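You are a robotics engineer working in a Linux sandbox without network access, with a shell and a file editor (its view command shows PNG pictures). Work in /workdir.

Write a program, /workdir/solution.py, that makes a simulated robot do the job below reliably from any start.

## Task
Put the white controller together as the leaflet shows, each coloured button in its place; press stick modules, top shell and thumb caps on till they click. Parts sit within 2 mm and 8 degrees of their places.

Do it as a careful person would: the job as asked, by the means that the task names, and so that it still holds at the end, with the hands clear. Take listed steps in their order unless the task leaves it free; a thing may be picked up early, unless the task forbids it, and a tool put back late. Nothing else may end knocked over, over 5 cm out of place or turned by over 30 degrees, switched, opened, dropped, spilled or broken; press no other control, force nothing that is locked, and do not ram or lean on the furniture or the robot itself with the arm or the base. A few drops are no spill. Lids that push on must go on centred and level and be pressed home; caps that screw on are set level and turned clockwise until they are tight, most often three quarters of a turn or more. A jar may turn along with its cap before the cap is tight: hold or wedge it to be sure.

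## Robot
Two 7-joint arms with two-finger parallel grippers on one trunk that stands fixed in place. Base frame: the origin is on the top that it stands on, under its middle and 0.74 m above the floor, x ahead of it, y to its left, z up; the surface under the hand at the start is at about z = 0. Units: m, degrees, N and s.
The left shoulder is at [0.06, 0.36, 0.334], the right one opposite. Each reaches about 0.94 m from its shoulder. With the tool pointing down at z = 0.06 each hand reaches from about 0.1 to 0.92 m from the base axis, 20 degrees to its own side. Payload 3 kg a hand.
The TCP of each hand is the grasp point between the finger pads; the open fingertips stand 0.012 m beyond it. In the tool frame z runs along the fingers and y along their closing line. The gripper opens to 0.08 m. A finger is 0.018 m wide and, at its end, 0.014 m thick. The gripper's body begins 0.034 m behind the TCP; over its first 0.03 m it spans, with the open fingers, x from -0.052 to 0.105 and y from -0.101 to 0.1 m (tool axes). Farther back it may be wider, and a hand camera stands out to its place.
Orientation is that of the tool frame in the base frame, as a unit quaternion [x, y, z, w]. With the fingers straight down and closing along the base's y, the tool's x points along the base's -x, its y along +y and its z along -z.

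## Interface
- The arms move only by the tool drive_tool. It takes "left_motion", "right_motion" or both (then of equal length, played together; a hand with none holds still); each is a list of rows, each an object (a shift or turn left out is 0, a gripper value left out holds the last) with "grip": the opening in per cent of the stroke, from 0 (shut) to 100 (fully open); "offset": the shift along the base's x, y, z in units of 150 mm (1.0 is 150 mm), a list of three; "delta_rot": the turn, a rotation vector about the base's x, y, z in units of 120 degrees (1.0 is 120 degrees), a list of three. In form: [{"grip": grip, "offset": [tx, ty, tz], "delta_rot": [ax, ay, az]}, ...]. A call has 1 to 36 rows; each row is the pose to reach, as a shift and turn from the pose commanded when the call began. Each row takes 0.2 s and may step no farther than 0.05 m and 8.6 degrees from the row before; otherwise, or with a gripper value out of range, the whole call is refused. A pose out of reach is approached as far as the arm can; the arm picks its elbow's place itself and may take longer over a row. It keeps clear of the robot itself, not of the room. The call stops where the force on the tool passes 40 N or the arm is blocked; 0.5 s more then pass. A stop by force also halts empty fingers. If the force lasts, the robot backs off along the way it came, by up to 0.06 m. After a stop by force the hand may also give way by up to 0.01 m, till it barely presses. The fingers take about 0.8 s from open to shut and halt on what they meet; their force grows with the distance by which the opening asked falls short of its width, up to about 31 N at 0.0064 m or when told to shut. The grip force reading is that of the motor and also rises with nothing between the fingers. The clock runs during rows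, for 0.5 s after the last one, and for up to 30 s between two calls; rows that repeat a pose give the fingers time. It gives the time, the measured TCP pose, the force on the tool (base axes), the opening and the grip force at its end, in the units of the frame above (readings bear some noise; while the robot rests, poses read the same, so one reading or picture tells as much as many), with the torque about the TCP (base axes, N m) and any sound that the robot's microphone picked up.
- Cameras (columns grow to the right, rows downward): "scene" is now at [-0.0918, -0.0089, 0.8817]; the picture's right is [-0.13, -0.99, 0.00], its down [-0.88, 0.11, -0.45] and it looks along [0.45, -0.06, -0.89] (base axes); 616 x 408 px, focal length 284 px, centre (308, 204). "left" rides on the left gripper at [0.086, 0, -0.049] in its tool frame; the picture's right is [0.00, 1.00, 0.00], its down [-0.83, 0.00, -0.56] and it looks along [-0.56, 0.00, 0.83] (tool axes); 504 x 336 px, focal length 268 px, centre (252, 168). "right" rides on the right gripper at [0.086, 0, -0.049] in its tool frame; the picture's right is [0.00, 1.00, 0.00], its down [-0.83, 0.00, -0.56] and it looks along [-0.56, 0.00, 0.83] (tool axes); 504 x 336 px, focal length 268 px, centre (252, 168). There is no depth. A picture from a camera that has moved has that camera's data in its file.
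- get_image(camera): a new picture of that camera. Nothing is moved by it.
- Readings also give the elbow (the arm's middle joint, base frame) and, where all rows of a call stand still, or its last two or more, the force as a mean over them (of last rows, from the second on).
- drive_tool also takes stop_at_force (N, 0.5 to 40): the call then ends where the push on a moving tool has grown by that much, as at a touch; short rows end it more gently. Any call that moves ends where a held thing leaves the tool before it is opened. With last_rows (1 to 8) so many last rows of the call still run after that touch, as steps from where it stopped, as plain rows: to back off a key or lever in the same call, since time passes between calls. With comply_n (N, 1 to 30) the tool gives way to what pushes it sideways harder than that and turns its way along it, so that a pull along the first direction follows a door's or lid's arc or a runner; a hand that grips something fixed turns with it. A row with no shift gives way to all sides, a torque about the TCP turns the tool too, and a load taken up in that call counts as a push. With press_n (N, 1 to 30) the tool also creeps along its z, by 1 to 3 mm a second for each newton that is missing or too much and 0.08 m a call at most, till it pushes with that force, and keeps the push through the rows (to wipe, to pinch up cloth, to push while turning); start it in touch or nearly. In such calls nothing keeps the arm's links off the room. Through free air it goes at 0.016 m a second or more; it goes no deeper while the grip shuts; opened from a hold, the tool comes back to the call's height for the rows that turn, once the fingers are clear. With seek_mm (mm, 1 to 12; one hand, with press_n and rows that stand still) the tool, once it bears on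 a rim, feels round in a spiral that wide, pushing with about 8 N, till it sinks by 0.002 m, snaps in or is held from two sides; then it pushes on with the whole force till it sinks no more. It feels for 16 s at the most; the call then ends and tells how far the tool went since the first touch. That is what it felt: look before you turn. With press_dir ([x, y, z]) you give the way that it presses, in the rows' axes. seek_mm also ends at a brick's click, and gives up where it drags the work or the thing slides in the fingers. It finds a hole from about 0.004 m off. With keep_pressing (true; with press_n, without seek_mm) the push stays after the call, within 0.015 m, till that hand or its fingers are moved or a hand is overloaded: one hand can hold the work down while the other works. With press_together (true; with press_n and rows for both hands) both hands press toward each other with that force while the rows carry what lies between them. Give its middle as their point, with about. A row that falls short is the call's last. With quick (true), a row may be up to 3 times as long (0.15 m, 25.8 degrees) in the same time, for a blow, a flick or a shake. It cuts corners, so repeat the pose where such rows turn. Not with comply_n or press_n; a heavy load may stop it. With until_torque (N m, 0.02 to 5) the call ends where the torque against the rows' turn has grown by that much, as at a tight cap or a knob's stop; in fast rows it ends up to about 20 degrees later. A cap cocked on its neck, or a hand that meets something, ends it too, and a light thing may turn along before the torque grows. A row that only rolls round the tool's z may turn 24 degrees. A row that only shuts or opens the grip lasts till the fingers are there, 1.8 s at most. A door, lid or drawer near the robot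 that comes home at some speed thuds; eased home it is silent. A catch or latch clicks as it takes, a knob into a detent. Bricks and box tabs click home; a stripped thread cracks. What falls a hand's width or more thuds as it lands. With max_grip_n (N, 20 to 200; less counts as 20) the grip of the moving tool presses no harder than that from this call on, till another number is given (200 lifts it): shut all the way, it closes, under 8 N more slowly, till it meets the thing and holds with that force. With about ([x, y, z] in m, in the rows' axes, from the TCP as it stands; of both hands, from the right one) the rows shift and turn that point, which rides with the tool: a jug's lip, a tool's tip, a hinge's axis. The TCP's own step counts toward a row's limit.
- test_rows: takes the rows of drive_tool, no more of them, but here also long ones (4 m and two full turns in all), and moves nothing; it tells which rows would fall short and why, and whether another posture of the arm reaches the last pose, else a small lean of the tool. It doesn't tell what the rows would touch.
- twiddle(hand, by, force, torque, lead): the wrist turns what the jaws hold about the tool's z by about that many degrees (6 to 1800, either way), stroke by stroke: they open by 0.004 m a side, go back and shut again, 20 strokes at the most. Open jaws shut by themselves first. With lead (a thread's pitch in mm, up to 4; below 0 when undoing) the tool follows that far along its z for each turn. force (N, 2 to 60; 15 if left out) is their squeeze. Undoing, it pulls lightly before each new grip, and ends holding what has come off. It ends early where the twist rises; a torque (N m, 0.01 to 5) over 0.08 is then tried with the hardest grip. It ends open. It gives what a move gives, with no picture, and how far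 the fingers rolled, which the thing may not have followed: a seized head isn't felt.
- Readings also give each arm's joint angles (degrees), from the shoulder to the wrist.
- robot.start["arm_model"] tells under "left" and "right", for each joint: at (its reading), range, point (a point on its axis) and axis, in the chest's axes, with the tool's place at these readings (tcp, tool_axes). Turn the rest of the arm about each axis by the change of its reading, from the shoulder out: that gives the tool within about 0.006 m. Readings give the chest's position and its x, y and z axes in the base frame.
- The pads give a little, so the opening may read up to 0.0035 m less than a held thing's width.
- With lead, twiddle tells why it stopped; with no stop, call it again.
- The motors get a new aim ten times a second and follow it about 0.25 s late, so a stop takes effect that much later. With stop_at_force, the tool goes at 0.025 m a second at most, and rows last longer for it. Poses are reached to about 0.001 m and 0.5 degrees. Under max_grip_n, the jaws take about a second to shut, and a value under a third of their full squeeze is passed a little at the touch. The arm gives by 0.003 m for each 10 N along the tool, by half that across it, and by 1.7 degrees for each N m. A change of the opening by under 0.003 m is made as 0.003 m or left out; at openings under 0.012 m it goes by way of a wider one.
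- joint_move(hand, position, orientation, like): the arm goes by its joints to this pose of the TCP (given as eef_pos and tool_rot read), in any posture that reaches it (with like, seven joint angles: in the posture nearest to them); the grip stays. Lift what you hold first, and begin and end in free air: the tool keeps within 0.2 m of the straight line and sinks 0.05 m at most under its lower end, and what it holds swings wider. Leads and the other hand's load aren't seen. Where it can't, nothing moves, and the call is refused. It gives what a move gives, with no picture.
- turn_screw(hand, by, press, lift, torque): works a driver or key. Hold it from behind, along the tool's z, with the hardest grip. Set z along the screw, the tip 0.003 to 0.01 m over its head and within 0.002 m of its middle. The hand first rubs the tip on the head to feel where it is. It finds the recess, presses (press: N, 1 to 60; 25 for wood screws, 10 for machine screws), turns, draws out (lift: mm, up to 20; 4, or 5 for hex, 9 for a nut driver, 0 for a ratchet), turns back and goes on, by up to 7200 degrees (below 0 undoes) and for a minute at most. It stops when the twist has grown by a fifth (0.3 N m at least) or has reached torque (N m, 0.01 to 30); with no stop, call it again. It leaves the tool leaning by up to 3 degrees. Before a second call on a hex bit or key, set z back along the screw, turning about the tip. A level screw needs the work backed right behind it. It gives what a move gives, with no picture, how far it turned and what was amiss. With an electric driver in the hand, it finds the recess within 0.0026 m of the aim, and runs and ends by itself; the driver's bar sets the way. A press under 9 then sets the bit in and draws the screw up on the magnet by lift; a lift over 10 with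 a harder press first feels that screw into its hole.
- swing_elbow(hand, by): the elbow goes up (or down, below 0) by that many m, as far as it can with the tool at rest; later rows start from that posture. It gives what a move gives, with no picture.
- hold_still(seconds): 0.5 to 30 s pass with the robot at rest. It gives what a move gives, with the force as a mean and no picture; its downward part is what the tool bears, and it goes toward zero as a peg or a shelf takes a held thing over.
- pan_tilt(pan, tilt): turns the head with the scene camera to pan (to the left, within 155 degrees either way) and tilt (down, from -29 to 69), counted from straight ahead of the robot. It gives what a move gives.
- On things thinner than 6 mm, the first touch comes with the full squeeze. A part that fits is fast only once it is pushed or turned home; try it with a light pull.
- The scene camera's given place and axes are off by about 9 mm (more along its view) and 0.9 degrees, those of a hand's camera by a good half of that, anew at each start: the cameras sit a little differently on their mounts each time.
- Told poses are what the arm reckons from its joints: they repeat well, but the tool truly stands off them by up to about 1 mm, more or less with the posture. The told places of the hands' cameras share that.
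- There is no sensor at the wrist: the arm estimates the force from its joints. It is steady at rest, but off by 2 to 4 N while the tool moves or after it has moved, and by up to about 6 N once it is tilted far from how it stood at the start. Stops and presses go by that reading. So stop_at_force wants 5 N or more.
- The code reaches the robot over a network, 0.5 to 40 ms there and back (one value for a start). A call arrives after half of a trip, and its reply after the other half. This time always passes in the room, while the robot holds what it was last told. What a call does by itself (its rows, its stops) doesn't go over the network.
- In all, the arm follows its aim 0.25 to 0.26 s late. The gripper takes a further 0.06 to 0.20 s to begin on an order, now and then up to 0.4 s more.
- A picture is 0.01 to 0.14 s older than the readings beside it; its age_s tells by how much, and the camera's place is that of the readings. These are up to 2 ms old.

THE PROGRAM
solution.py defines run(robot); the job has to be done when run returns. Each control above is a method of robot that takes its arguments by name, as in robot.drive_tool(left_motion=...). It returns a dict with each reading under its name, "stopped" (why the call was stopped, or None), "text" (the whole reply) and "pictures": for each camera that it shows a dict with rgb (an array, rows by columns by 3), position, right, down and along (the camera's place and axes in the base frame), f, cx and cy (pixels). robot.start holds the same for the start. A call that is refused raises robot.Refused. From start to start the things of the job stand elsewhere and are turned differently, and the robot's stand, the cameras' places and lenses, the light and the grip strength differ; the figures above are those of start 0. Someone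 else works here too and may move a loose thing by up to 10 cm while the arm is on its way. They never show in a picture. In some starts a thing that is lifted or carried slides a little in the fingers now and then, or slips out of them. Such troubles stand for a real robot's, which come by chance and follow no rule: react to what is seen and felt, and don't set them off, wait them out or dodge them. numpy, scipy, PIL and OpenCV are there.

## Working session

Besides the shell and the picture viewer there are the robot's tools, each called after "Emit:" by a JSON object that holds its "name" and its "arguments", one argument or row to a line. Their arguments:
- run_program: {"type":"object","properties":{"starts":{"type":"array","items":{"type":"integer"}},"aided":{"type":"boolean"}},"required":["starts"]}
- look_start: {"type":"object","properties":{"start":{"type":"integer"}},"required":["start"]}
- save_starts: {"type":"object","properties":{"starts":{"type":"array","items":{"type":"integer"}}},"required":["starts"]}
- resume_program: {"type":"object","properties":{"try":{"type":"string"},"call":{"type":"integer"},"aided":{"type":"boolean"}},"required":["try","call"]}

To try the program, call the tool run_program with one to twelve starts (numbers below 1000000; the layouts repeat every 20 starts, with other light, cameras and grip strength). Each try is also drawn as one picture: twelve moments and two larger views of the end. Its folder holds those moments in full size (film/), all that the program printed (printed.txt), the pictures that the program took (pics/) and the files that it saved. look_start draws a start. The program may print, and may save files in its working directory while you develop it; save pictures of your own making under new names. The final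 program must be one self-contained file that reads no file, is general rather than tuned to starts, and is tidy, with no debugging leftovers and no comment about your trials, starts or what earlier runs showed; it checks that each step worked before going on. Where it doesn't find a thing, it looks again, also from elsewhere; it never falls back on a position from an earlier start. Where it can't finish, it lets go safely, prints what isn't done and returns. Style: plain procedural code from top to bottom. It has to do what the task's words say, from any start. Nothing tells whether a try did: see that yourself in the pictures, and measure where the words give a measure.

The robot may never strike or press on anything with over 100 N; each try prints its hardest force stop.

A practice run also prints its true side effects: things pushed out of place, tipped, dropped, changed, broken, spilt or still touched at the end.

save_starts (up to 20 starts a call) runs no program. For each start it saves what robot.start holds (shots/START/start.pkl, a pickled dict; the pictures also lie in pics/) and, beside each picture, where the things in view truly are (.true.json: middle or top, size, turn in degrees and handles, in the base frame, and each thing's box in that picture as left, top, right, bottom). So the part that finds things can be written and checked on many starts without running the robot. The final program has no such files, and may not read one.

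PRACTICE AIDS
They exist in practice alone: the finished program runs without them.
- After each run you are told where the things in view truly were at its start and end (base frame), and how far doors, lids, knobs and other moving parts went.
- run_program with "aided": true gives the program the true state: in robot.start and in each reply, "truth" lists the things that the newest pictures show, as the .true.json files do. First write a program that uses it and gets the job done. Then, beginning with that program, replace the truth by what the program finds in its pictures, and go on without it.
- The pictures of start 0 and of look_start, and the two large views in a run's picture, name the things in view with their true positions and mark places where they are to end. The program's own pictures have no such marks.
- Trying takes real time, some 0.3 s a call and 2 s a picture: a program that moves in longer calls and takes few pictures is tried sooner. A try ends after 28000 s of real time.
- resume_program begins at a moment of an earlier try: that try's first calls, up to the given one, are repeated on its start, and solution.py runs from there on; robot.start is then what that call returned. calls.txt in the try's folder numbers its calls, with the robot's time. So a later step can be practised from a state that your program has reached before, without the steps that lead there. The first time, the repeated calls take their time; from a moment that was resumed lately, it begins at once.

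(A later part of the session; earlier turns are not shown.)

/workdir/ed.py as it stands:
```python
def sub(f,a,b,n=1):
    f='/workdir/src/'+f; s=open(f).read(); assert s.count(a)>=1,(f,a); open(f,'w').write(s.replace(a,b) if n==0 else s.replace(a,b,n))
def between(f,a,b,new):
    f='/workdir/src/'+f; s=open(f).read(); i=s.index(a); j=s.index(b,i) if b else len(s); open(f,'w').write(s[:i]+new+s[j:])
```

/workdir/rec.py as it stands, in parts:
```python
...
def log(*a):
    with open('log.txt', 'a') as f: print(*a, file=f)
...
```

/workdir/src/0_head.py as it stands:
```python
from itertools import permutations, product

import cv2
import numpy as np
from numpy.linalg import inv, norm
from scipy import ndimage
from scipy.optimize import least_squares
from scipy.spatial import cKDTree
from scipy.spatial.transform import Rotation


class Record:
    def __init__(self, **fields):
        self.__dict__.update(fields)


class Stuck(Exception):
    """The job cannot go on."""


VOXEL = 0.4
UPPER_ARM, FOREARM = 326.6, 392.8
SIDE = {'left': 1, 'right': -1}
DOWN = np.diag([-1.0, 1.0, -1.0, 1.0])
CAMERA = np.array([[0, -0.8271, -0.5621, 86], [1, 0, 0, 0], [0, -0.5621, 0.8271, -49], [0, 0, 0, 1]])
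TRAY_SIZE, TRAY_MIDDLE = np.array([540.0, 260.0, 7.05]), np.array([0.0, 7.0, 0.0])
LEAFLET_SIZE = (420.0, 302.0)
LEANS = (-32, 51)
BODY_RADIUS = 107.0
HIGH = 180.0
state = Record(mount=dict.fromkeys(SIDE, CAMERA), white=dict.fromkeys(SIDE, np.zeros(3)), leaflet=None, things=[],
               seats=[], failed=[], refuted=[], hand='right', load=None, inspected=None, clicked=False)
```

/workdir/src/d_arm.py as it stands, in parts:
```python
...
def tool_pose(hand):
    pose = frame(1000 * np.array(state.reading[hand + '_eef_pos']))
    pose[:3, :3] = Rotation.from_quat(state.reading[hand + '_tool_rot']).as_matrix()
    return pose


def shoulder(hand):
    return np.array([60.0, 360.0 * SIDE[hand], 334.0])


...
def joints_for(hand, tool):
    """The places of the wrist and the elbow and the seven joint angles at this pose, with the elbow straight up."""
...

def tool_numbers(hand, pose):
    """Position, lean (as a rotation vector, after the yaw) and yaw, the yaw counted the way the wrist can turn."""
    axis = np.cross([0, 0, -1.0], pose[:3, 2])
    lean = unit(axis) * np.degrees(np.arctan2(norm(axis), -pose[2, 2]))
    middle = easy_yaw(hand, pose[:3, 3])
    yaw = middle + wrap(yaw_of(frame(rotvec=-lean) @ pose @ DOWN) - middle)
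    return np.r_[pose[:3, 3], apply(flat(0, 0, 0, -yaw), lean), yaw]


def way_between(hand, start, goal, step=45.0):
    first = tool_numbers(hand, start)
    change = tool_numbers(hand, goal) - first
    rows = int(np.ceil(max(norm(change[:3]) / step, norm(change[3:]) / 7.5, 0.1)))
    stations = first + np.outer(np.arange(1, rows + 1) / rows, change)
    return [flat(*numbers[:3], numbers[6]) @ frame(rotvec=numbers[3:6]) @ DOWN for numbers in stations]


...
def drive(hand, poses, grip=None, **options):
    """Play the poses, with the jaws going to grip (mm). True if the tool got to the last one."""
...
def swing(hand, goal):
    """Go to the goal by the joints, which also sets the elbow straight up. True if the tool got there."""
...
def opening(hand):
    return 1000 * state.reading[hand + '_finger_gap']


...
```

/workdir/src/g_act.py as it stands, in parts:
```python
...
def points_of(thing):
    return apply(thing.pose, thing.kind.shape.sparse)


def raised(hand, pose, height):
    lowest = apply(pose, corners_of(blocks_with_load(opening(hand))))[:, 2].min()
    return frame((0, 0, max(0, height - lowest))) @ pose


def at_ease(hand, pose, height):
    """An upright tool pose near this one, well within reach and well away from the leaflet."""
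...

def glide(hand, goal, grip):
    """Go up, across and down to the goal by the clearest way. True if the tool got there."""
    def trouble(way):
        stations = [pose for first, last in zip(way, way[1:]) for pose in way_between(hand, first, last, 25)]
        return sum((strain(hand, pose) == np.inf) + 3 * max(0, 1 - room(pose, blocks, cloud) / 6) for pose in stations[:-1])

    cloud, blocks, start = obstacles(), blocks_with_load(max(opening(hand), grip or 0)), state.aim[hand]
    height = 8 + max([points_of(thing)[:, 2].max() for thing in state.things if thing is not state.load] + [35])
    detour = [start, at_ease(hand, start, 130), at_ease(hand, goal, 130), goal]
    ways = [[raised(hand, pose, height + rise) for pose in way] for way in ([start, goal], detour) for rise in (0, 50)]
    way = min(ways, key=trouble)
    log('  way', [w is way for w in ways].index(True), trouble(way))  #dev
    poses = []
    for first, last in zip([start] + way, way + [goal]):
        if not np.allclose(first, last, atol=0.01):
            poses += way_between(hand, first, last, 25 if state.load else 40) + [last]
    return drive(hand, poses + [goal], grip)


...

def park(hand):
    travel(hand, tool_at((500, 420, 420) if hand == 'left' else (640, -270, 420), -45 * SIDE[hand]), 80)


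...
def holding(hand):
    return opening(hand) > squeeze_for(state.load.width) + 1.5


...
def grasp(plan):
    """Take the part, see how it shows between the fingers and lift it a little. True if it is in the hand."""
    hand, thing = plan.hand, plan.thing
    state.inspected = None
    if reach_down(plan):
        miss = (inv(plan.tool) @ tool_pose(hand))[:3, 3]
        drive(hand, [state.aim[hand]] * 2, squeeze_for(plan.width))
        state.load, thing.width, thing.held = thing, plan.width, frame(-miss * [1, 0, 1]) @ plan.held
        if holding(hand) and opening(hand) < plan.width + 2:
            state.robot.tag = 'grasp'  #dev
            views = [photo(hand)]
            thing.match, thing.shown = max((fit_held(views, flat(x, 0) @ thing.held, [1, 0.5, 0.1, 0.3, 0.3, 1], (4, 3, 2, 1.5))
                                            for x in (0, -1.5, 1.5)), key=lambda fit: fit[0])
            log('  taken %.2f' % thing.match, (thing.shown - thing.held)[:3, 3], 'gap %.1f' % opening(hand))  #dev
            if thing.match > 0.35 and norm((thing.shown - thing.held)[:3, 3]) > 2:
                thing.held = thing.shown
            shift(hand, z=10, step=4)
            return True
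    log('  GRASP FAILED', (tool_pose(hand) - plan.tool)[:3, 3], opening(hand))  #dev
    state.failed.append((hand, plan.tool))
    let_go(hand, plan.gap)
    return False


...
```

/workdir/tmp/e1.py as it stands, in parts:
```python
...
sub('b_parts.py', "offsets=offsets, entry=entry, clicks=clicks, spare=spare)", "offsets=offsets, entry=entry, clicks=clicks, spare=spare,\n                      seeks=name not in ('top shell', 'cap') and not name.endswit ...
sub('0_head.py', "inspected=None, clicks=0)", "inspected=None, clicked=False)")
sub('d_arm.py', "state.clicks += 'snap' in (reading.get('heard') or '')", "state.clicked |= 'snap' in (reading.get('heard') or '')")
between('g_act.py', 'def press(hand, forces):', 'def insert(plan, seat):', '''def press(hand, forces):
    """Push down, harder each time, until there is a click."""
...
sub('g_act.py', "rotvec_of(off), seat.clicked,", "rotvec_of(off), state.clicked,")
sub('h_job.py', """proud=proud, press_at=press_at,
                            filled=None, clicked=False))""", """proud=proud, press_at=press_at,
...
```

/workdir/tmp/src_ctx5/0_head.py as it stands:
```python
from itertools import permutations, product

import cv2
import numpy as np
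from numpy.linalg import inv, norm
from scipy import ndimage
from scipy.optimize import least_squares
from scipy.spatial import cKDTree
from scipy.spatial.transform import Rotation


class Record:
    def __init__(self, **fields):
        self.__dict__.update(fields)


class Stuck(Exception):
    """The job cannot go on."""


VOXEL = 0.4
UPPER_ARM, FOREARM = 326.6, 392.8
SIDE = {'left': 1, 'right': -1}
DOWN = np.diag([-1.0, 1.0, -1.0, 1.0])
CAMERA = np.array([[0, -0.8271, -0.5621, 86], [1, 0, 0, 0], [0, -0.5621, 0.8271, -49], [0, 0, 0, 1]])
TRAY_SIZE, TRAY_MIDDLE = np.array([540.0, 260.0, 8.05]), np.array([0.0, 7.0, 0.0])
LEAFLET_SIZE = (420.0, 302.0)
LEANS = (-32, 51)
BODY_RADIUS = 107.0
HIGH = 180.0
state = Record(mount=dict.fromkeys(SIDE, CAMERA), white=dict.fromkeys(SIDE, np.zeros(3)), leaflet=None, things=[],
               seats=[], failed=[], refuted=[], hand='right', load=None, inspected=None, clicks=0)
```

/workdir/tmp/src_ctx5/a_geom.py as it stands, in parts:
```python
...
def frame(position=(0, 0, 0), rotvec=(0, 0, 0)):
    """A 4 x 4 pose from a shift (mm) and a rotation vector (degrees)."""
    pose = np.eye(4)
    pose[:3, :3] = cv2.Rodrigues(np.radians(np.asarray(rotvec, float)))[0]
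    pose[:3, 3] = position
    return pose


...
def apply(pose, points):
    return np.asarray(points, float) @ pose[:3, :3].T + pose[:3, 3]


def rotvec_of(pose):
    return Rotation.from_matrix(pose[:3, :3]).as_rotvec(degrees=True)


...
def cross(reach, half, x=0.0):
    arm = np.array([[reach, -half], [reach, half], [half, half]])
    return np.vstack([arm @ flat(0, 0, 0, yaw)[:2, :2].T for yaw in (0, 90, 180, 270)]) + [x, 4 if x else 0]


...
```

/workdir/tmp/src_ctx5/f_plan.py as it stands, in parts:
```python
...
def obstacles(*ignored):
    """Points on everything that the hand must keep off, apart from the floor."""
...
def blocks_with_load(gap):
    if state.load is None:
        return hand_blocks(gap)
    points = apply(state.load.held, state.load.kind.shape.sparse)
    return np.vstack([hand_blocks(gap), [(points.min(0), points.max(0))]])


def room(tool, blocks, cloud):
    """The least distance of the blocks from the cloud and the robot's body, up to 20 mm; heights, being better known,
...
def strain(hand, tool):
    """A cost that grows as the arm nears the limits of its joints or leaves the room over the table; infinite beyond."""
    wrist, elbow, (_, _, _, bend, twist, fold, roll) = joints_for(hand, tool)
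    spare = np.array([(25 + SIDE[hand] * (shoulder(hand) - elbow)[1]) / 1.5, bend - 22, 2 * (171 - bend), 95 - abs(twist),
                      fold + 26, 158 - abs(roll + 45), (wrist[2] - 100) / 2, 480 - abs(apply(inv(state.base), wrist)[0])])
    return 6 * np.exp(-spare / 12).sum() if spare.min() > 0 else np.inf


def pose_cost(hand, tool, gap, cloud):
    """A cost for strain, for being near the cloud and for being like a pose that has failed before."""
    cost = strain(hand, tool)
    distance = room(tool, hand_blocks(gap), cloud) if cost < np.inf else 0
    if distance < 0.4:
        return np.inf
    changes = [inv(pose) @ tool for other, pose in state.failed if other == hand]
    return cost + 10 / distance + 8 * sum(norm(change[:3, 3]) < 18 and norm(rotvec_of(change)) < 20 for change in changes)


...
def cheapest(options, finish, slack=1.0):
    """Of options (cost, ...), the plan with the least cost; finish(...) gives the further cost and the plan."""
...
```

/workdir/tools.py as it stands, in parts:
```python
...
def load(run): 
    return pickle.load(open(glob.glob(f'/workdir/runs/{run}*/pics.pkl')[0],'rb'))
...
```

```bash
cd /workdir && cat src/c_fit.py src/b_models.py; cat rec.py; cat resume.py; cat ed.py
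```

```text
# ---------------------------------------------------------------- fitting shapes to pictures

def project(view, points):
    """Pixels of points given in the camera's frame."""
    return points[..., :2] / np.maximum(points[..., 2:], 1.0) * view.focal + view.centre


def camera_of(view):
    return view.told @ state.mount[view.camera]


def lookup(image, pixels, border=cv2.BORDER_REPLICATE):
    pixels = np.asarray(pixels, np.float32)
    if pixels.ndim == 2:
        return lookup(image, pixels[:, None], border)[:, 0]
    return cv2.remap(image, pixels, None, cv2.INTER_LINEAR, borderMode=border)


def hidden(shape, points, eye, reach=24.0):
    """Which of the points the shape hides from the eye; all in the shape's frame."""
    steps = np.r_[np.arange(0.8, 5, 0.6), np.arange(5, 24, 1.0), np.arange(24, reach, 1.8)]
    rays = points[:, None] + unit(eye - points)[:, None] * steps[:, None]
    cells = np.clip(np.round((rays - shape.corner) / VOXEL).astype(int), 0, np.array(shape.grid.shape[::-1]) - 1)
    return shape.grid[cells[..., 2], cells[..., 1], cells[..., 0]].any(1)


def visible_edges(shape, to_camera, view, others=(), count=2000):
    """Indices, pixels and picture normals of the edge samples in sight; the other things may hide some."""
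    eye = inv(to_camera)[:3, 3]
    rays = eye - shape.points
    first, second = (shape.first * rays).sum(1) > 0, (shape.second * rays).sum(1) > 0
    index = np.flatnonzero((first != second) | (shape.sharp & first))
    index = index[::len(index) // (2 * count) + 1]
    index = index[~hidden(shape, shape.points[index], eye)]
    for other in others:
        to_other = inv(view.told @ other.held if other is state.load else other.pose) @ camera_of(view)
        index = index[~hidden(other.kind.shape, apply(to_other @ to_camera, shape.points[index]), to_other[:3, 3], 130.0)]
    if not len(index):
        return index, np.zeros((0, 2)), np.zeros((0, 2))
    points = apply(to_camera, shape.points[index])
    pixels = project(view, points)
    along = project(view, points + 0.5 * shape.tangents[index] @ to_camera[:3, :3].T) - pixels
    keep = (lookup(view.free, pixels, cv2.BORDER_CONSTANT) > 0.99) & (points[:, 2] > 20)
    keep &= norm(along, axis=1) > 0.15 * view.focal / points[:, 2]
    return index[keep], pixels[keep], unit(along[keep])[:, ::-1] * [1, -1]


def find_edges(view, pixels, normals, reach):
    """For each pixel, how far along its normal the likeliest edge lies, and how clear it is (0 to 1)."""
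    steps = np.arange(-reach - 1, reach + 1.01, 0.5)
    spots = pixels[:, None] + normals[:, None] * steps[:, None]
    along = normals[:, None, ::-1] * [1, -1]
    profile = sum(lookup(view.tones, spots + shift * along) for shift in (-1, 0, 1)) / 3
    slope = norm(profile[:, 2:] - profile[:, :-2], axis=2)
    before, here, after = slope[:, :-2], slope[:, 1:-1], slope[:, 2:]
    steps = steps[2:-2]
    clear = here ** 2 / (here ** 2 + view.noise ** 2) * ((here >= before) & (here > after))
    best = np.argmax(clear * np.sqrt(here) * np.exp(-(steps / reach) ** 2 * 1.5), 1)
    pick = np.arange(len(pixels)), best
    fraction = (before[pick] - after[pick]) / np.minimum(before[pick] - 2 * here[pick] + after[pick], -1e-6) / 4
    return steps[best] + np.clip(fraction, -0.25, 0.25), clear[pick]


def robust_step(slopes, offsets, clears, scales, values, spread):
    """The change of the parameters that best takes up the offsets, paying less and less heed to those far off."""
    step = np.zeros(len(spread))
    for scale in scales:
        weights = clears / (1 + ((offsets - slopes @ step) / scale) ** 2) ** 2
        normal = slopes.T @ (slopes * weights[:, None]) + np.diag(spread ** -2)
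        step = np.linalg.solve(normal, slopes.T @ (weights * offsets) - values / spread ** 2)
    return step


def fit_edges(shape, views, placed, spread, reaches=(5, 3, 2, 2, 1.5), others=(), start=None):
    """The parameters that lay the shape's edges on those in the views, and the share of edges matched; for that, each
    view may shift a little. placed(parameters, view) is the shape's pose in that camera; spread is how far each
    parameter is likely to go."""
    spread = np.asarray(spread, float)
    values = np.zeros(len(spread)) if start is None else np.array(start, float)
    loose, sights = np.flatnonzero(spread > 0), []
    for reach in reaches:
        sights = []
        for view in views:
            index, pixels, normals = visible_edges(shape, placed(values, view), view, others)
            if len(index) >= 5:
                moved = [project(view, apply(placed(values + 0.01 * np.eye(len(spread))[k], view), shape.points[index]))
                         for k in loose]
                slopes = np.stack([((other - pixels) * normals).sum(1) / 0.01 for other in moved], 1)
                sights.append((slopes, *find_edges(view, pixels, normals, reach), normals))
        if not sights:
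            return values, 0.0
        slopes, offsets, clears, _ = map(np.concatenate, zip(*sights))
        step = robust_step(slopes, offsets, clears, reach * np.array([1, 0.6, 0.4, 0.3]), values[loose], spread[loose])
        values[loose] += step
    shares = []
    for slopes, offsets, clears, normals in sights:
        left = offsets - slopes @ step
        left -= normals @ robust_step(normals, left, clears, (1.5, 0.9, 0.6), np.zeros(2), np.full(2, 0.7))
        shares.append(clears ** 3 * np.exp(-(left / 0.9) ** 2))
    return values, float(np.concatenate(shares).mean())


def fit_pose(shape, views, pose, spread, reaches=(5, 3, 2, 2, 1.5), others=()):
    """The pose refined within the spread (three shifts, three turns, base axes), and the share of edges matched.
    The other things may hide parts of it."""
    def placed(values, view):
        return inv(camera_of(view)) @ nudged(pose, values, shape.middle)

    values, match = fit_edges(shape, views, placed, spread, reaches, others)
    return nudged(pose, values, shape.middle), match


def edge_field(view, blur):
    """The picture's edges as doubled-angle unit vectors, blurred by so many pixels."""
    if blur not in view.fields:
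        gy, gx = np.gradient(view.tones, axis=(0, 1))
        power = (gx ** 2 + gy ** 2).sum(2)
        around = cv2.GaussianBlur(power, (0, 0), 2.0)
        weight = view.free / (0.5 * power + 0.5 * around + view.noise ** 2)
        field = np.dstack([(gx ** 2 - gy ** 2).sum(2) * weight, (2 * gx * gy).sum(2) * weight])
        view.fields[blur] = cv2.GaussianBlur(field, (0, 0), blur)
    return view.fields[blur]


def scan(shape, views, poses, radius, step=1.0, count=120, others=()):
    """Slide each pose over the table within the radius; gives (score, pose) of each one's best place, best first."""
    line = np.arange(-int(radius / step), int(radius / step) + 1) * step
    shifts = np.array([(x, y) for x in line for y in line if np.hypot(x, y) <= radius], np.float32)
    found = []
    for pose in poses:
        scores = np.zeros(len(shifts))
        for view in views:
            to_camera = inv(camera_of(view))
            index, pixels, normals = visible_edges(shape, to_camera @ pose, view, others, count)
            if len(index) < 5:
                continue
            points = apply(to_camera @ pose, shape.points[index]).astype(np.float32)
            moved = project(view, points + (shifts @ to_camera[:3, :2].T.astype(np.float32))[:, None])
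            blur = max(0.5, round(step * view.focal / points[:, 2].mean()) * 0.5)
            doubled = np.c_[normals[:, 0] ** 2 - normals[:, 1] ** 2, 2 * normals[:, 0] * normals[:, 1]]
            seen = lookup(edge_field(view, blur), moved, cv2.BORDER_CONSTANT)
            scores += seen.reshape(len(shifts), -1) @ doubled.ravel().astype(np.float32) / len(index) / len(views)
        found.append((scores.max(), flat(*shifts[scores.argmax()]) @ pose))
    return sorted(found, key=lambda item: -item[0])


def fit_mount(hand, shape, views, pose):
    """Find how the hand's camera sits from views of one part; gives the part's pose and the share of edges matched."""
    def placed(values, view):
        return inv(view.told @ CAMERA @ frame(values[6:9], values[9:])) @ nudged(pose, values, shape.middle)

    def misses(values):
        offsets = [project(view, apply(placed(values, view), marks)) - seen for view, seen in zip(views, targets)]
        return np.r_[np.ravel(offsets), values / spread]

    marks, values = shape.points[::60], np.zeros(12)
    spread = np.array([8, 8, 6, 0.2, 0.2, 3, 4, 4, 6, 0.7, 0.7, 0.7])
    state.mount[hand] = CAMERA
    for radius, heights in ((18, (-9, -6, -3, 0, 3, 6, 9)), (4, (-2, 0, 2))):
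        guess, targets = nudged(pose, values, shape.middle), []
        for view in views:
            tries = [nudged(guess, [0, 0, z, 0, 0, yaw], shape.middle) for z in heights for yaw in (-1.5, 0, 1.5)]
            single = fit_pose(shape, [view], scan(shape, [view], tries, radius)[0][1], [2, 2, 2, 0.2, 0.2, 1], (3, 2, 1.5))[0]
            targets.append(project(view, apply(inv(camera_of(view)) @ single, marks)))
        start = least_squares(misses, values, loss='cauchy').x
        values, match = fit_edges(shape, views, placed, spread, (3, 2, 2, 1.5), start=start)
        state.mount[hand] = CAMERA @ frame(values[6:9], values[9:])
    return nudged(pose, values, shape.middle), match
def make_shapes():
    half = [(35.6, -29, 8), (45.0, -77.3, 18.95), (82.3, -70.0, 18.95), (70, -6.5, 20), (70, 29, 17)]
    outline = rounded(half + [(-x, y, radius) for x, y, radius in half[::-1]])
    lower = [(outline, 0, 12.6), (inset(outline, 2.4)[::-1], 2.9, 12.6)]
    for x in (-58.5, 58.5):
        lower += [(circle(12.6, x, -48), 2.9, 8.5), (circle(10.5, x, -48)[::-1], 2.9, 8.5, 0.8, 0.7)]
    lower += [(circle(3.5, x, y), 2.9, 13.7) for x, y in ((-54, 9), (54, 9), (-31.8, -18), (31.8, -18))]
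    lower += [(circle(3.9, x, 20), 2.9, 13.7) for x in (-30, 24)] + [(circle(1.5, x, 20), 13.7, 19.5) for x in (-30, 24)]
    lower += [(box(32, 1.4, 0, y), 2.9, 6.2) for y in (-19.3, 13.3)] + [(box(1.4, 21, x, -3), 2.9, 6.2) for x in (-24.6, 24.6)]
    lower += [(box(14, 2, 0, -25.3), 9.3, 16.6)] + [(box(12, 2, x, 25.2), 9.3, 16.6) for x in (-44, 44)] + [(box(2, 12, x, 3), 9.3, 16.6) for x in (-66.1, 66.1)]
    top = [(outline, 0, 18.3), (cross(12.8, 4.7, -42)[::-1], 15.7, 18.3)] + [(circle(7.9, x, -13)[::-1], 15.7, 18.3) for x in (-15, 15)]
    top += [(circle(5.5, x, y)[::-1], 15.7, 18.3) for x, y in ((29.5, 4), (54.5, 4), (42, 16.5), (42, -8.5))]
    board = [(box(126.3, 46.3, 0, 0.22, radius=10), 1.3, 3.6)] + [(circle(2.1, x, 20)[::-1], 1.3, 3.6) for x in (-30, 24)]
    board += ribs(-42, 4, 24.6, 15, 3.6, 6.1) + ribs(-15, -13, 18.3, 11, 3.6, 5.6) + ribs(15, -13, 18.3, 11, 3.6, 5.6) + ribs(42, 4, 35.4, 14, 3.6, 6.1, 45)
    board += [(box(11, 11, -3, 11), 3.6, 4.2), (box(9, 6, -3, 20), 3.6, 4.6), (box(60, 20), 0, 1.3)]
    weight = circle(8.4)[np.r_[-11:12]] + 0.0
    weight[[0, -1], 0] = -2.0
    motor = [(circle(10), 0, 18, 0.7, 0.7), (circle(10.02), 10.5, 14.2), (weight, 19, 23.5)]
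    module = [(box(16, 16), 0, 11.5), (box(9, 16.1), 3, 10), (box(16.1, 9), 3, 10), (box(12, 12), 11.5, 12), (circle(3.4), 12, 15.5), (circle(2.0), 15.5, 22)]
    pad = [(box(32.7, 32.7, yaw=45, radius=7.4), 0, 2)]
    for x, y in ((12.5, 0), (0, 12.5), (-12.5, 0), (0, -12.5)):
        pad += [(circle(7.2, x, y), 2, 6.3), (circle(5.0, x, y)[::-1], 2, 6.3, 0.8, 0.7)]
    return {'lower shell': build(lower, 2.0), 'top shell': build(top, 2.0), 'board': build(board, 1.5),
            'battery': build([(box(46, 30, radius=0.5), 0, 8)]), 'motor': build(motor), 'module': build(module, 0.7),
            'direction pad': build([(box(22.2, 22.2, radius=1.5), 0, 2.5), (cross(12, 4), 2.5, 18.5)]), 'button pad': build(pad),
            'button': build([(circle(4.5), 0, 17, 2.0, 1.0)], 0.7),
            'cap': build([(circle(6), 0, 10), (circle(9.5), 10, 14.4, 1.5, 1.4)], 0.7)}
# ---- development recorder
import pickle, time
class Recorder:
    def __init__(self, robot):
        self.robot = robot; self.start = robot.start; self.Refused = robot.Refused
        self.pics = []; self.tag = ''; self.last = robot.start; self.truth = {}; self.n = 0; self.what = ''
    def __getattr__(self, name):
        def call(**kw):
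            reply = getattr(self.robot, name)(**kw); self.n += 1
            if name == 'get_image':
                d = dict(reply['pictures'][kw['camera']]); d.update(name=self.tag, cam=kw['camera'], truth=reply.get('truth'), call=self.n,
                    mount={k: v.copy() for k, v in state.mount.items()}, white=dict(state.white), base=state.base.copy(), leaflet=state.leaflet,
                    things=[(t.kind.name, t.pose.copy(), t.seated, t.held.copy() if t is state.load else None) for t in state.things],
                    read={k: v for k, v in self.last.items() if k not in ('pictures', 'truth', 'text', 'arm_model')})
                self.pics.append(d)
            elif 't' in reply: self.last = reply
            return reply
        return call
    def dump(self): pickle.dump(self.pics, open('pics.pkl', 'wb'))
np.set_printoptions(precision=2, suppress=True, linewidth=200)
def log(*a):
    with open('log.txt', 'a') as f: print(*a, file=f)
def say(h, what, goal):
    r = state.reading
    extra = {k[:24]: str(v)[:70 if k != 'stopped' else 12] for k, v in r.items() if not any(k.startswith(a) for a in ('left_', 'right_', 'chest', 'head', 'text', 'pictures', 'truth', 'right joints', 'left joints', 'stops so', 'arm_model')) and k != 't' and v is not None}
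    for k in [k for k in extra if k.startswith('hardest')]:
        if getattr(state, 'hardest', None) == extra[k]: del extra[k]
        else: state.hardest = extra[k]; log('  HARDEST', extra[k])
    extra = {k: v for k, v in extra.items() if not k.startswith('stopped in')}
    T = tool_pose(h)
    log('      #%d' % state.robot.n, h[0], what or state.robot.what, T[:3, 3].round(1), 'err', (T - goal)[:3, 3].round(1), 'F', r[h + '_contact_force'], 'gap %.1f' % opening(h), np.round(r[h + '_joint angles']).astype(int), extra or '')
# usage: python resume.py RUN START CALL [experiment.py]  -> solution.py that goes on from that picture
import sys, pickle, base64, zlib, subprocess, numpy as np
run,s,call=sys.argv[1],int(sys.argv[2]),int(sys.argv[3])
P=pickle.load(open('/workdir/runs/%s_start%d/pics.pkl'%(run,s),'rb'))
p=min(P,key=lambda p:abs(p['call']-call))
def plain(x):
    if isinstance(x,np.ndarray): return x.tolist()
    if isinstance(x,dict): return {k:plain(v) for k,v in x.items()}
    if isinstance(x,(list,tuple)): return [plain(v) for v in x]
    if isinstance(x,np.generic): return x.item()
    return x
d=plain({k:p[k] for k in ('mount','white','base','leaflet','things','read','cam','call')})
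subprocess.run(['./mk.sh'],check=True)
open('solution.py','a').write('''
SAVED=%r
def look_over():
    p=SAVED; A=np.array
    state.mount.update({k:A(v) for k,v in p['mount'].items()}); state.white={k:A(v) for k,v in p['white'].items()}
    state.base=A(p['base']); state.leaflet=A(p['leaflet'])
    state.things=[Record(kind=state.kinds[n],pose=A(pose),seated=seated) for n,pose,seated,held in p['things']]
    state.robot.last=state.reading=p['read']; state.robot.n=p['call']; state.aim={h:tool_pose(h) for h in SIDE}; state.hand=p['cam']
    state.seats=make_seats([state.kinds[c+' button'] for c in ('teal','yellow','purple','orange')])
    for t in state.things[1:]:
        if t.seated:
            s=min((s for s in state.seats if s.kind is t.kind and not s.filled and (s.parent is None or s.parent.filled)),key=lambda s:norm(seat_pose(s)[:3,3]-t.pose[:3,3])) if False else None
    todo=[t for t in state.things[1:] if t.seated]
    for s in state.seats:
        if s.parent is None or s.parent.filled:
            near=[t for t in todo if t.kind is s.kind and norm(seat_pose(s)[:3,3]-t.pose[:3,3])<6]
            if near: s.filled=near[0]
    experiment()
def experiment(): pass
'''%d+(open(sys.argv[4]).read() if len(sys.argv)>4 else ''))
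src=open('solution.py').read().replace("state.aim = {hand: tool_pose(hand) for hand in SIDE}\n    state.base = flat(340","state.base = flat(340")
open('solution.py','w').write(src)
print('resume at call',p['call'],p['name'])
def sub(f,a,b,n=1):
    f='/workdir/src/'+f; s=open(f).read(); assert s.count(a)>=1,(f,a); open(f,'w').write(s.replace(a,b) if n==0 else s.replace(a,b,n))
def between(f,a,b,new):
    f='/workdir/src/'+f; s=open(f).read(); i=s.index(a); j=s.index(b,i) if b else len(s); open(f,'w').write(s[:i]+new+s[j:])
```

```bash
cd /workdir && python -c "
import pickle,numpy as np
S=pickle.load(open('shots/0/start.pkl','rb'))
for h in ('left','right'):
    print(h); [print('  ',k,v) for k,v in S['arm_model'][h].items()]; print(S[h+'_elbow'],S[h+'_joint angles'])
print([k for k in S['arm_model']], S['chest position'])
"; cat dev.py | head -60; cat t3.py; cat audit.py; cat elb.py
```

```text
left
   at [5.03, -0.47, 2.39, 124.97, 0.03, 55.49, 7.32]
   range [[-164.0, 164.0], [-99.0, 99.0], [-164.0, 164.0], [6.0, 174.0], [-164.0, 164.0], [-33.0, 179.0], [-209.0, 119.0]]
   point [[0.06, 0.36, 0.0], [0.06, 0.36, 0.0], [0.0574, 0.3602, 0.316], [0.1392, 0.3496, 0.3167], [0.4994, 0.3027, 0.1672], [0.4994, 0.3027, 0.1672], [0.5867, 0.2914, 0.0602]]
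   axis [[0.0, 0.0, -1.0], [0.0876, 0.9962, 0.0], [0.0081, -0.0007, -1.0], [0.1291, 0.9916, 0.0003], [-0.8172, 0.1062, 0.5665], [0.1288, 0.9917, -0.0001], [0.0, 0.0001, 1.0]]
   slides [False, False, False, False, False, False, False]
   tcp [0.5867, 0.2914, -0.0398]
   tool_axes [[-1.0, 0.0014, 0.0], [0.0014, 1.0, -0.0001], [0.0, -0.0001, -1.0]]
[0.139, 0.3501, 0.651] [5.0, -0.5, 2.4, 125.0, 0.0, 55.5, 7.3]
right
   at [21.11, 2.81, 4.77, 112.75, -0.26, 64.45, 26.0]
   range [[-164.0, 164.0], [-99.0, 99.0], [-164.0, 164.0], [6.0, 174.0], [-164.0, 164.0], [-33.0, 179.0], [-209.0, 119.0]]
   point [[0.06, -0.36, 0.0], [0.06, -0.36, 0.0], [0.0744, -0.3544, 0.3157], [0.1486, -0.3184, 0.3116], [0.4921, -0.1514, 0.2205], [0.4921, -0.1514, 0.2205], [0.5712, -0.1128, 0.1135]]
   axis [[0.0, 0.0, 1.0], [-0.3602, 0.9329, 0.0], [0.0457, 0.0176, 0.9988], [-0.4365, 0.8997, 0.0041], [0.811, 0.3954, -0.4312], [-0.4382, 0.8989, 0.0], [0.0, 0.0, -1.0]]
   slides [False, False, False, False, False, False, False]
   tcp [0.5712, -0.1128, 0.0135]
   tool_axes [[-1.0, 0.0003, 0.0], [0.0002, 1.0, 0.0], [0.0, 0.0, -1.0]]
[0.149, -0.3179, 0.646] [21.1, 2.8, 4.8, 112.7, -0.3, 64.5, 26.0]
['left', 'right'] [0.0001, -0.0, 0.334]
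import glob
for _f in sorted(glob.glob('/workdir/src/[0a-y]_*.py')): exec(compile(open(_f).read(),_f,'exec'))
from tools import load, save, up, grid, survey, truth, gam
import time
np.set_printoptions(precision=2,suppress=True,linewidth=200)
def mkview(p,camera=None):
    camera=camera or p.get('cam','right')
    state.reading=p['read']
    if camera!='scene' and camera+'_eef_pos' not in p['read']:
        R=np.array([p['right'],p['down'],p['along']]).T@CAMERA[:3,:3].T
        state.reading={camera+'_eef_pos':np.array(p['position'])-R@CAMERA[:3,3]/1000,camera+'_tool_rot':[0,1,0,0],camera+'_finger_gap':0.08}
    return make_view(p,camera)
def overlay(view,items,k=4,g=0.6,crop=None,pad=15):
    im=up(gam(view.rgb,g),k).copy(); allp=[]
    for shape,pose in items:
        i,px,n=visible_edges(shape,inv(camera_of(view))@pose,view); allp.append(px)
        for u,v in px: cv2.circle(im,(int(round((u+.5)*k-.5)),int(round((v+.5)*k-.5))),0 if k<4 else 1,(255,0,0),-1)
    px=np.vstack(allp)
    if len(px)==0: return im[:10,:10]
    lo=np.maximum(px.min(0)-pad,0).astype(int)*k; hi=(px.max(0)+pad).astype(int)*k
    if crop: c=px.mean(0).astype(int); lo=np.maximum(c-crop//2,0)*k; hi=lo+crop*k
    return np.ascontiguousarray(im[lo[1]:hi[1],lo[0]:hi[0]][::-1,::-1])
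def residuals(shape,views,poses,names=None,reach=2.5):
    """per edge group: best dx,dy,dz,dr"""
    data={}
    for v,pose in zip(views,poses):
        T=inv(camera_of(v))@pose; i,px,n=visible_edges(shape,T,v)
        if len(i)<5: continue
        o,c=find_edges(v,px,n,reach); out=unit((shape.first[i]+shape.second[i])*[1,1,0])
        J=np.stack([((project(v,apply(T,shape.points[i]+0.01*d))-px)*n).sum(1)/0.01 for d in (np.eye(3)[0],np.eye(3)[1],np.eye(3)[2],out)],1)
        for g in np.unique(shape.group[i]):
            m=shape.group[i]==g; data.setdefault(g,[]).append(np.c_[J[m],o[m],c[m]])
    for g in sorted(data):
        if names is not None and g//100 not in names: continue
        D=np.vstack(data[g]); J,o,c=D[:,:4],D[:,4],D[:,5]; x=np.zeros(4)
        if len(D)<15: continue
        for s in (2,1,.6,.5,.5,.5):
            w=c/(1+((o-J@x)/s)**2)**2; x=np.linalg.solve(J.T@(J*w[:,None])+np.eye(4)*2,J.T@(w*o))
        print(g//100,'side' if g%100==99 else 'z%.1f'%((g%100-4)/2),len(D),'dx,dy,dz,dr',x,'q %.2f'%w.mean())
import pickle
STARTS=(20,21,22,23,24,26,27,33,35,36,38)
def pics(start,run='01[45]'):
    return pickle.load(open(sorted(glob.glob('/workdir/runs/%s_start%d/pics.pkl'%(run,start)))[-1],'rb'))
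def true_base(P):
    c=1000*np.array([t for t in truth(P) if t['name']=='lower shell'][0]['centre']); return flat(c[0]+22,c[1],7,-90)
def setup(s):
    c=pickle.load(open('/workdir/cal.pkl','rb'))[s]; state.mount.update(c['mount']); return pics(s),c['base']
def all_truth(s):
    T=truth(survey(s%20))
    return [t for t in T if 'leaflet' not in t['name'] and 'tray' not in t['name']]
KINDS=state.kinds=make_kinds()
def log(*a): print(*a)
NAMES={'rumble motor':'motor','controller battery':'battery','controller board':'board','stick module':'module','thumb cap':'cap'}
def tkind(t): return KINDS[NAMES.get(t['name'],t['name'])]
def prepared(s):
    P,state.base=setup(s); V=[mkview(p) for p in P if p['name']=='survey']
    state.white={'left':np.zeros(3),'right':np.zeros(3)}
    for h in SIDE: balance_white([v for v in V if v.camera==h])
    return P,V
def judge(found,T):
from dev import *
import sys, dev
dev.log=lambda *a:None
for s in map(int,sys.argv[1:]):
    P,V=prepared(s); L=[mkview(p) for p in P if p['name'] in('leaflet','dots')]
    state.leaflet,m=find_leaflet(L[:2]); b=read_buttons(L); print(s,[k.name for k in b]); state.seats=make_seats(b)
    state.things=[Record(kind=KINDS['lower shell'],pose=state.base,seated=True)]
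    find_loose_parts(V)
    state.hand='right'; state.aim={h:tool_at((400,0,100),45) for h in SIDE}
    for seat in state.seats:
        thing=[t for t in state.things if t.kind is seat.kind and not t.seated][0]; out='  %-13s %s t%.0f'%(seat.kind.name,middle_of(thing)[:2].round(),tilt_of(thing.pose))
        for k in range(4):
            t0=time.time(); plan=plan_insertion(thing,seat) or plan_move(thing)
            if not plan: out+=' NO PLAN'; break
            n=tool_numbers(plan.hand,plan.tool); state.hand=plan.hand
            out+=' | %s yaw %.0f lean %.0f room %.1f'%(plan.hand[0],n[6],n[4],room(plan.tool,hand_blocks(plan.gap),obstacles(thing)))
            if plan.turn is not None:
                T=seat_pose(seat)@plan.turn@inv(plan.held); out+=' -> yaw %.0f room %.1f held %s %.0fs'%(tool_numbers(plan.hand,T)[6],room(T,hand_blocks(plan.width+5),obstacles(thing)),plan.held[:3,3].round(1)[[0,2]],time.time()-t0); state.aim[plan.hand]=T; break
            T=plan_put_down(plan.hand,thing,plan.held,plan.gap,free_spots(thing),obstacles(thing))[1]; n=tool_numbers(plan.hand,T); state.aim[plan.hand]=T
            thing.pose=T@plan.held; out+=' => %s yaw %.0f lean %.0f tilt %.0f fall %.1f %.0fs'%(n[:2].round(),n[6],n[4],tilt_of(thing.pose),righting(thing.kind,plan.held)[2],time.time()-t0)
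            if tilt_of(thing.pose)<25: thing.pose=flat(*thing.pose[:2,3],state.base[2,3],yaw_of(thing.pose))
        (print(out,flush=True) if k or not plan or 'v' in sys.argv[0] else None); thing.pose=seat_pose(seat); thing.seated=True; seat.filled=thing
import pickle,glob,sys,re,numpy as np
wrap=lambda a,p=360:(a+p/2)%p-p/2
SEATS={'controller battery':[(0,-3)],'rumble motor':[(-58.5,-48),(58.5,-48)],'controller board':[(0,0.22)],'stick module':[(-15,-13),(15,-13)],'direction pad':[(-42,4)],'button pad':[(42,4)],
 'teal button':[(29.5,4)],'yellow button':[(42,16.5)],'purple button':[(54.5,4)],'orange button':[(42,-8.5)],'thumb cap':[(-15,-13),(15,-13)]}
PER={'controller battery':180,'rumble motor':360,'controller board':360,'stick module':90,'direction pad':90,'button pad':90}
for d in sorted(glob.glob('runs/%s_start*'%sys.argv[1]),key=lambda d:int(d.split('start')[1])):
    if len(sys.argv)>2 and d.split('start')[1] not in sys.argv[2:]: continue
    try: L=open(d+'/log.txt').read().splitlines()
    except FileNotFoundError: print(d,'no log'); continue
    step=None; notes=[]; snaps={}; n=0; touches=0
    for l in L:
        if l.startswith('STEP'): n+=1; step=l[5:].split(' t=')[0]; touches=0; hover=0
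        tag=lambda s:notes.append('%s:%s'%(step,s))
        if "'snap" in l and l.split()[2] in('drive',): snaps[n,step]=1
        for k in ('GRASP FAILED','LOST','SLID','NO PLAN','STUCK','HARDEST','swing refused'):
            if k in l: tag(k if k!='HARDEST' else l.strip())
        if l.startswith('      #') and l.split()[2]=='touch':
            touches+=1
            if touches==2 or touches==4 or touches==8: tag('touch%d'%touches)
        if l.startswith('  SEEK'): tag('seek'+re.sub(r'\s+',' ',l[6:]))
        if l.startswith('  seen') and float(l.split('score')[1])<0.4: tag('seen '+l.split('score')[1])
        if l.startswith('  found lower') or (l.startswith('  assembly') and float(l.split()[1])<0.3): tag('assembly lost')
        if re.search(r"'heard': '(?!snap)",l) and l.split()[2] in('drive','swing'): tag(re.search(r"'heard': '([^']*)",l).group(1))
        if l.startswith('      #') and "'stopped'" in l and (l.split()[2]=='swing' or l.split()[2]=='drive' and '{\'stop_at' not in l and 'press_n' not in l): tag('BUMP '+l.split()[0])
    surveys=sum(1 for a,b in zip(['']+L,L) if b.startswith('  found') and not a.startswith('  found'))
    print(d[5:],'snaps',len(snaps),'surveys',surveys,'|','; '.join(notes))
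    P=pickle.load(open(d+'/pics.pkl','rb')); last={}; shell=None
    for p in P:
        for t in p['truth'] or []:
            if t['name']=='lower shell': shell=t
        for t in p['truth'] or []:
            if t['name'] in SEATS and shell and not any(h is not None for *_,h in p['things'] if _[0] in t['name']):
                a=np.radians(shell['yaw']); R=np.array([[np.cos(a),-np.sin(a)],[np.sin(a),np.cos(a)]])
                uv=R.T@(1000*(np.array(t['centre'][:2])-shell['centre'][:2]))+(0,-22.3)
                for k,s in enumerate(SEATS[t['name']]):
                    if np.linalg.norm(uv-s)<7: last[t['name'],k]=(uv-s,1000*t['centre'][2],wrap(t['yaw']-shell['yaw'],PER.get(t['name'],1)),t['tilt'])
    if last: print('     ',' '.join('%s(%.0f,%.0f z%.0f y%.0f t%d)'%(k[0].split()[-1 if 'button' not in k[0][-6:] else 0][:4],*v[0],v[1],v[2],v[3]) for k,v in last.items() if np.linalg.norm(v[0])>1.7 or abs(v[2])>2.5 or v[3]>2 or 'motor' in k[0]),len(last))
import re,sys,glob,numpy as np
from scipy.spatial.transform import Rotation as R
def elbow(j): 
    return np.array([60,-360,334])+R.from_euler('ZY',j[:2],degrees=True).apply([0,0,316])+R.from_euler('ZYZ',j[:3],degrees=True).apply([82.5,0,0])
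lim=float(sys.argv[2]) if len(sys.argv)>2 else -385
for f in sorted(glob.glob('runs/%s_start*/log.txt'%sys.argv[1])):
    rows=[]
    for l in open(f):
        if l.startswith('      #') and l.split()[1]=='r':
            j=[int(x) for x in re.search(r'gap \S+ \[([^\]]*)\]',l).group(1).split()]
            rows.append((elbow(j)[1],l.split()[0],l.split()[2],re.search(r'\[([-\d. ]*)\] err',l).group(1),j))
    bad=[r for r in rows if r[0]<lim]; print(f,'min %.0f'%min(r[0] for r in rows),len(bad),'of',len(rows))
    seen=set()
    for r in sorted(bad):
        k=tuple(np.round(np.array(r[3].split(),float)/25))
        if k not in seen and len(seen)<5: seen.add(k); print('   %.0f'%r[0],*r[1:])
```

```bash
cd /workdir && cp -r src tmp/src_ctx6 && python - <<'EOF'
from ed import *
sub('d_arm.py','''def tool_numbers(hand, pose):''','''def arm_at(hand, angles):
    """The tool's pose, and the joints' axes and a point on each, at these joint angles."""
    model, pose, axes, points = state.arms[hand], frame((0, 0, shoulder(hand)[2])), [], []
    for turn, axis, point in zip(angles - model['at'], np.array(model['axis']), 1000 * np.array(model['point'])):
        axes.append(pose[:3, :3] @ axis)
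        points.append(apply(pose, point))
        pose = pose @ frame(point, axis * turn) @ frame(-point)
    tool = frame(1000 * np.array(model['tcp']))
    tool[:3, :3] = np.transpose(model['tool_axes'])
    return pose @ tool, np.array(axes), np.array(points)


def follow(hand, angles, pose):
    """The joint angles with which the arm gets from these to a pose near by: it changes them as little as it can."""
    for _ in range(2):
        tool, axes, points = arm_at(hand, angles)
        slopes = np.c_[np.cross(axes, tool[:3, 3] - points) / 1000, axes].T
        angles = angles + pinv(slopes) @ np.r_[np.degrees(pose - tool)[:3, 3] / 1000, rotvec_of(pose @ inv(tool))]
    return angles


def tool_numbers(hand, pose):''')
sub('0_head.py','import inv, norm','import inv, norm, pinv')
sub('f_plan.py','''def pose_cost(hand''','''def posture_trouble(hand, angles):
    """A cost for joints at their limits and for an elbow that stands out to the side."""
    low, high = np.transpose(state.arms[hand]['range'])
    outward = SIDE[hand] * (arm_at(hand, angles)[2][3] - shoulder(hand))[1]
    return (np.minimum(angles - low, high - angles).min() < 2) + max(0, outward - 22) / 10


def pose_cost(hand''')
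between('g_act.py','def glide(','def park(','''def ways_to(hand, goal):
    """Ways up, across and down to the goal: a cost, the poses, and the leg that is gone by the joints, if any."""
    start = state.aim[hand]
    height = 8 + max([points_of(thing)[:, 2].max() for thing in state.things if thing is not state.load] + [35])
    by_joints = 1.0 if state.load else -1.5 if max(start[2, 3], goal[2, 3]) > HIGH else 0.5
    crossings = ((0, None), (50, None), (35, 2), (80, 2), (130, 2))
    for first, last, (rise, leg) in product(*[(pose, at_ease(hand, pose, 130)) for pose in (start, goal)], crossings):
        cost = rise / 100 + 0.35 * (first is not start) + 0.35 * (last is not goal) + (by_joints if leg else 0)
        yield cost, [start] + [raised(hand, pose, height + rise) for pose in (start, first, last, goal)] + [goal], leg


def way_trouble(hand, way, leg, blocks, cloud):
    """A cost for coming near things or the arm's limits on the way, and for an elbow that has strayed at its end."""
    angles, trouble = np.array(state.reading[hand + '_joint angles']), 0.0
    for k, (first, last) in enumerate(zip(way, way[1:])):
        if k == leg:
            end = follow(hand, joints_for(hand, last)[2], last)
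            postures = np.linspace(angles, end, 3 + int(abs(end - angles).max() / 6))[1:]
            poses = [arm_at(hand, posture)[0] for posture in postures]
        else:
            poses = [] if np.allclose(first, last, atol=0.01) else way_between(hand, first, last, 25)
            postures = list(accumulate(poses, partial(follow, hand), initial=angles))[1:]
        for angles, pose in zip(postures, poses):
            trouble += posture_trouble(hand, angles)
            if 0 < k < 4 and pose is not poses[-1]:
                trouble += (strain(hand, pose) == np.inf) + 3 * max(0, 1 - room(pose, blocks, cloud) / (15 if k == leg else 6))
    return trouble + max(0, abs(angles[2]) - 15) / 10


def travel(hand, goal, grip=None):
    """Go to the goal by the clearest way. True if the tool got there."""
    cloud, blocks = obstacles(), blocks_with_load(max(opening(hand), grip or 0))
    cost, (way, leg) = cheapest(ways_to(hand, goal), lambda *way: (way_trouble(hand, *way, blocks, cloud), way), 0.1)
    log('  way %.1f' % cost, 'joints' if leg else 'rows', [round(pose[2, 3]) for pose in way], 'j3 %.0f' % state.reading[hand + '_joint angles'][2])  #dev
    step, arrived = 25 if state.load else 40, True
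    if leg:
        arrived = glide(hand, way[1:leg + 1], grip, step) and (swing(hand, way[leg + 1]) or not state.reading.get('stopped'))
    arrived = arrived and glide(hand, way[leg + 1 if leg else 1:], grip, step) and drive(hand, [goal], grip)
    if not arrived and (not state.load or holding(hand)):
        state.failed.append((hand, goal))
    return arrived


''')
EOF
grep -n "def drive" -A 22 src/d_arm.py | head -30
```

```text
102:def drive(hand, poses, grip=None, **options):
103-    """Play the poses, with the jaws going to grip (mm). True if the tool got to the last one."""
104-    for start in range(0, len(poses), 22):
105-        part = poses[start:start + 22]
106-        state.robot.what = 'drive %s' % (options or '')  #dev
107-        if not got_there(hand, part[-1], state.robot.drive_tool(**{hand + '_motion': rows_for(hand, part, grip)}, **options)):
108-            return False
109-    return True
110-
111-
112-def swing(hand, goal):
113-    """Go to the goal by the joints, which also sets the elbow straight up. True if the tool got there."""
114-    try:
115-        state.robot.what = 'swing'  #dev
116-        reading = state.robot.joint_move(hand=hand, position=list(goal[:3, 3] / 1000), like=list(joints_for(hand, goal)[2]),
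117-                                         orientation=list(Rotation.from_matrix(goal[:3, :3]).as_quat()))
118-    except state.robot.Refused:
119-        log('  swing refused')  #dev
120-        return False
121-    return got_there(hand, goal, reading)
122-
123-
124-def move(hand, *goals, grip=None, step=45.0, rest=0, **options):
```

```bash
cd /workdir && python - <<'EOF'
from ed import *
sub('g_act.py',"if 0 < k < 4 and pose is not poses[-1]:","if 0 < k < 4:")
between('g_act.py','def travel(','def park(','''def glide(hand, way, grip):
    """Go through the poses, pausing at each. True if the tool got to the last one."""
    poses = []
    for first, last in zip([state.aim[hand]] + way, way):
        if not np.allclose(first, last, atol=0.01):
            poses += way_between(hand, first, last, 25 if state.load else 40) + [last]
    return drive(hand, poses + way[-1:], grip)


def travel(hand, goal, grip=None):
    """Go to the goal by the clearest way. True if the tool got there."""
    cloud, blocks = obstacles(), blocks_with_load(max(opening(hand), grip or 0))
    cost, (way, leg) = cheapest(ways_to(hand, goal), lambda *way: (way_trouble(hand, *way, blocks, cloud), way), 0.1)
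    log('  way %.1f' % cost, 'joints' if leg else 'rows', [round(pose[2, 3]) for pose in way], 'j3 %.0f' % state.reading[hand + '_joint angles'][2])  #dev
    clear = not leg or glide(hand, way[1:leg + 1], grip) and (swing(hand, way[leg + 1]) or not state.reading.get('stopped'))
    arrived = clear and glide(hand, way[leg + 1 if leg else 1:], grip)
    if not arrived and (not state.load or holding(hand)):
        state.failed.append((hand, goal))
    return arrived


''')
sub('0_head.py','from itertools import permutations, product','from functools import partial\nfrom itertools import accumulate, permutations, product')
sub('h_job.py',"    state.aim = {hand: tool_pose(hand) for hand in SIDE}\n","    state.arms = robot.start['arm_model']\n    state.aim = {hand: tool_pose(hand) for hand in SIDE}\n")
sub('g_act.py',"norm((thing.shown - thing.held)[:3, 3]) > 2:","norm((thing.shown - thing.held)[:3, 3]) > 3:")
EOF
sed -n 60,140p dev.py; cat t23.py
```

```text
def judge(found,T):
    out='';used=[]
    for f in found:
        d=[norm(middle_of(f)[:2]-1000*np.array(t['centre'][:2])) if tkind(t) is f.kind else 999 for t in T]; t=T[int(np.argmin(d))]
        if min(d)<7:
            used.append(t); bad=abs(tilt_of(f.pose)-t['tilt'])>8
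            if f.score<0.5 or bad: out+=' %s %.2f%s;'%(f.kind.name,f.score,' t%.0f/%d'%(tilt_of(f.pose),t['tilt']) if bad else '')
        else: out+=' FALSE %s %.2f %s;'%(f.kind.name,f.score,middle_of(f).round())
    for t in T:
        if 'lower' not in t['name'] and not any(t is u for u in used): out+=' MISSED %s %s t%d;'%(t['name'],np.round(1000*np.array(t['centre'])),t['tilt'])
    return out
ALL=[k for k in KINDS.values() for _ in range(2 if k.name in('motor','module','cap') else 1) if k.name!='lower shell']
def restore(p):
    state.mount.update(p['mount']); state.white=dict(p['white']); state.base=p['base']; state.leaflet=p['leaflet']; state.load=None
    state.things=[]
    for n,pose,seated,held in p['things']:
        t=Record(kind=KINDS[n],pose=pose,seated=seated); state.things.append(t)
        if held is not None: t.held=held; state.load=t
    state.reading=p['read']; state.aim={h:tool_pose(h) for h in SIDE}; state.hand=p['cam']; state.failed=[]
    state.seats=make_seats([KINDS[c+' button'] for c in ('teal','yellow','purple','orange')])
    for s in state.seats:
        if s.parent is None or s.parent.filled:
            near=[t for t in state.things[1:] if t.seated and t.kind is s.kind and norm(seat_pose(s)[:3,3]-t.pose[:3,3])<6]
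            if near: s.filled=near[0]
    return mkview(p)
def P_(run,s): return pickle.load(open('/workdir/runs/%s_start%d/pics.pkl'%(run,s),'rb'))
from dev import *
import sys
sh=KINDS['motor'].shape; R=[]
def multi(V,pose,spread,others=()):
    fits=[fit_pose(sh,V,nudged(pose,[0,0,0,0,0,y]),spread,(3,2,2,1.5,1.5),others) for y in (-8,0,8)]
    return max(fits,key=lambda f:f[1])[0]
for s in (20,22,23,24,25,26,27,29,30,31,38,39):
    P=P_('025',s); n=0
    for a,b,c in zip(P,P[1:],P[2:]):
        if a['name']==b['name']=='pick' and c['name']=='grasp' and any(n=='motor' and h is not None for n,_,_,h in c['things']):
            V=[restore(a),restore(b)]; pose=[p for n,p,_,h in c['things'] if h is not None][0].copy(); others=()
            if tilt_of(pose)>5: continue
            pose[2,3]=floor_at(pose[:3,3]); tag='pick'
        elif a['name']==b['name']=='check' and not any(n=='board' and st for n,_,st,_ in c['things']):
            V=[restore(a),restore(b)]; th=min([t for t in state.things if t.kind.name!='lower shell' and not t.seated],key=lambda t:norm(middle_of(t)-V[1].told[:3,3]))
            if th.kind.name!='motor': continue
            pose=th.pose; others=cover_of(th); tag='check'
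        else: continue
        T=min([t for t in b['truth'] if t['name']=='rumble motor'],key=lambda t:norm(1000*np.array(t['centre'][:2])-pose[:2,3]))
        e=lambda p:wrap(yaw_of(p)-T['yaw'])
        r=[e(pose),e(fit_pose(sh,V,pose,[1,1,1.2,0,0,6],(3,2,2,2,1.5,1.5),others)[0]),e(fit_pose(sh,V,pose,[1,1,1.2,0,0,10],(4,3,3,2,2,2,1.5,1.5),others)[0]),e(multi(V,pose,[1,1,1.2,0,0,6],others))]
        R.append(r)
        if max(np.abs(r))>2.5: print(s,tag,np.round(r,1))
print(np.sqrt((np.array(R)**2).mean(0)),len(R))
```

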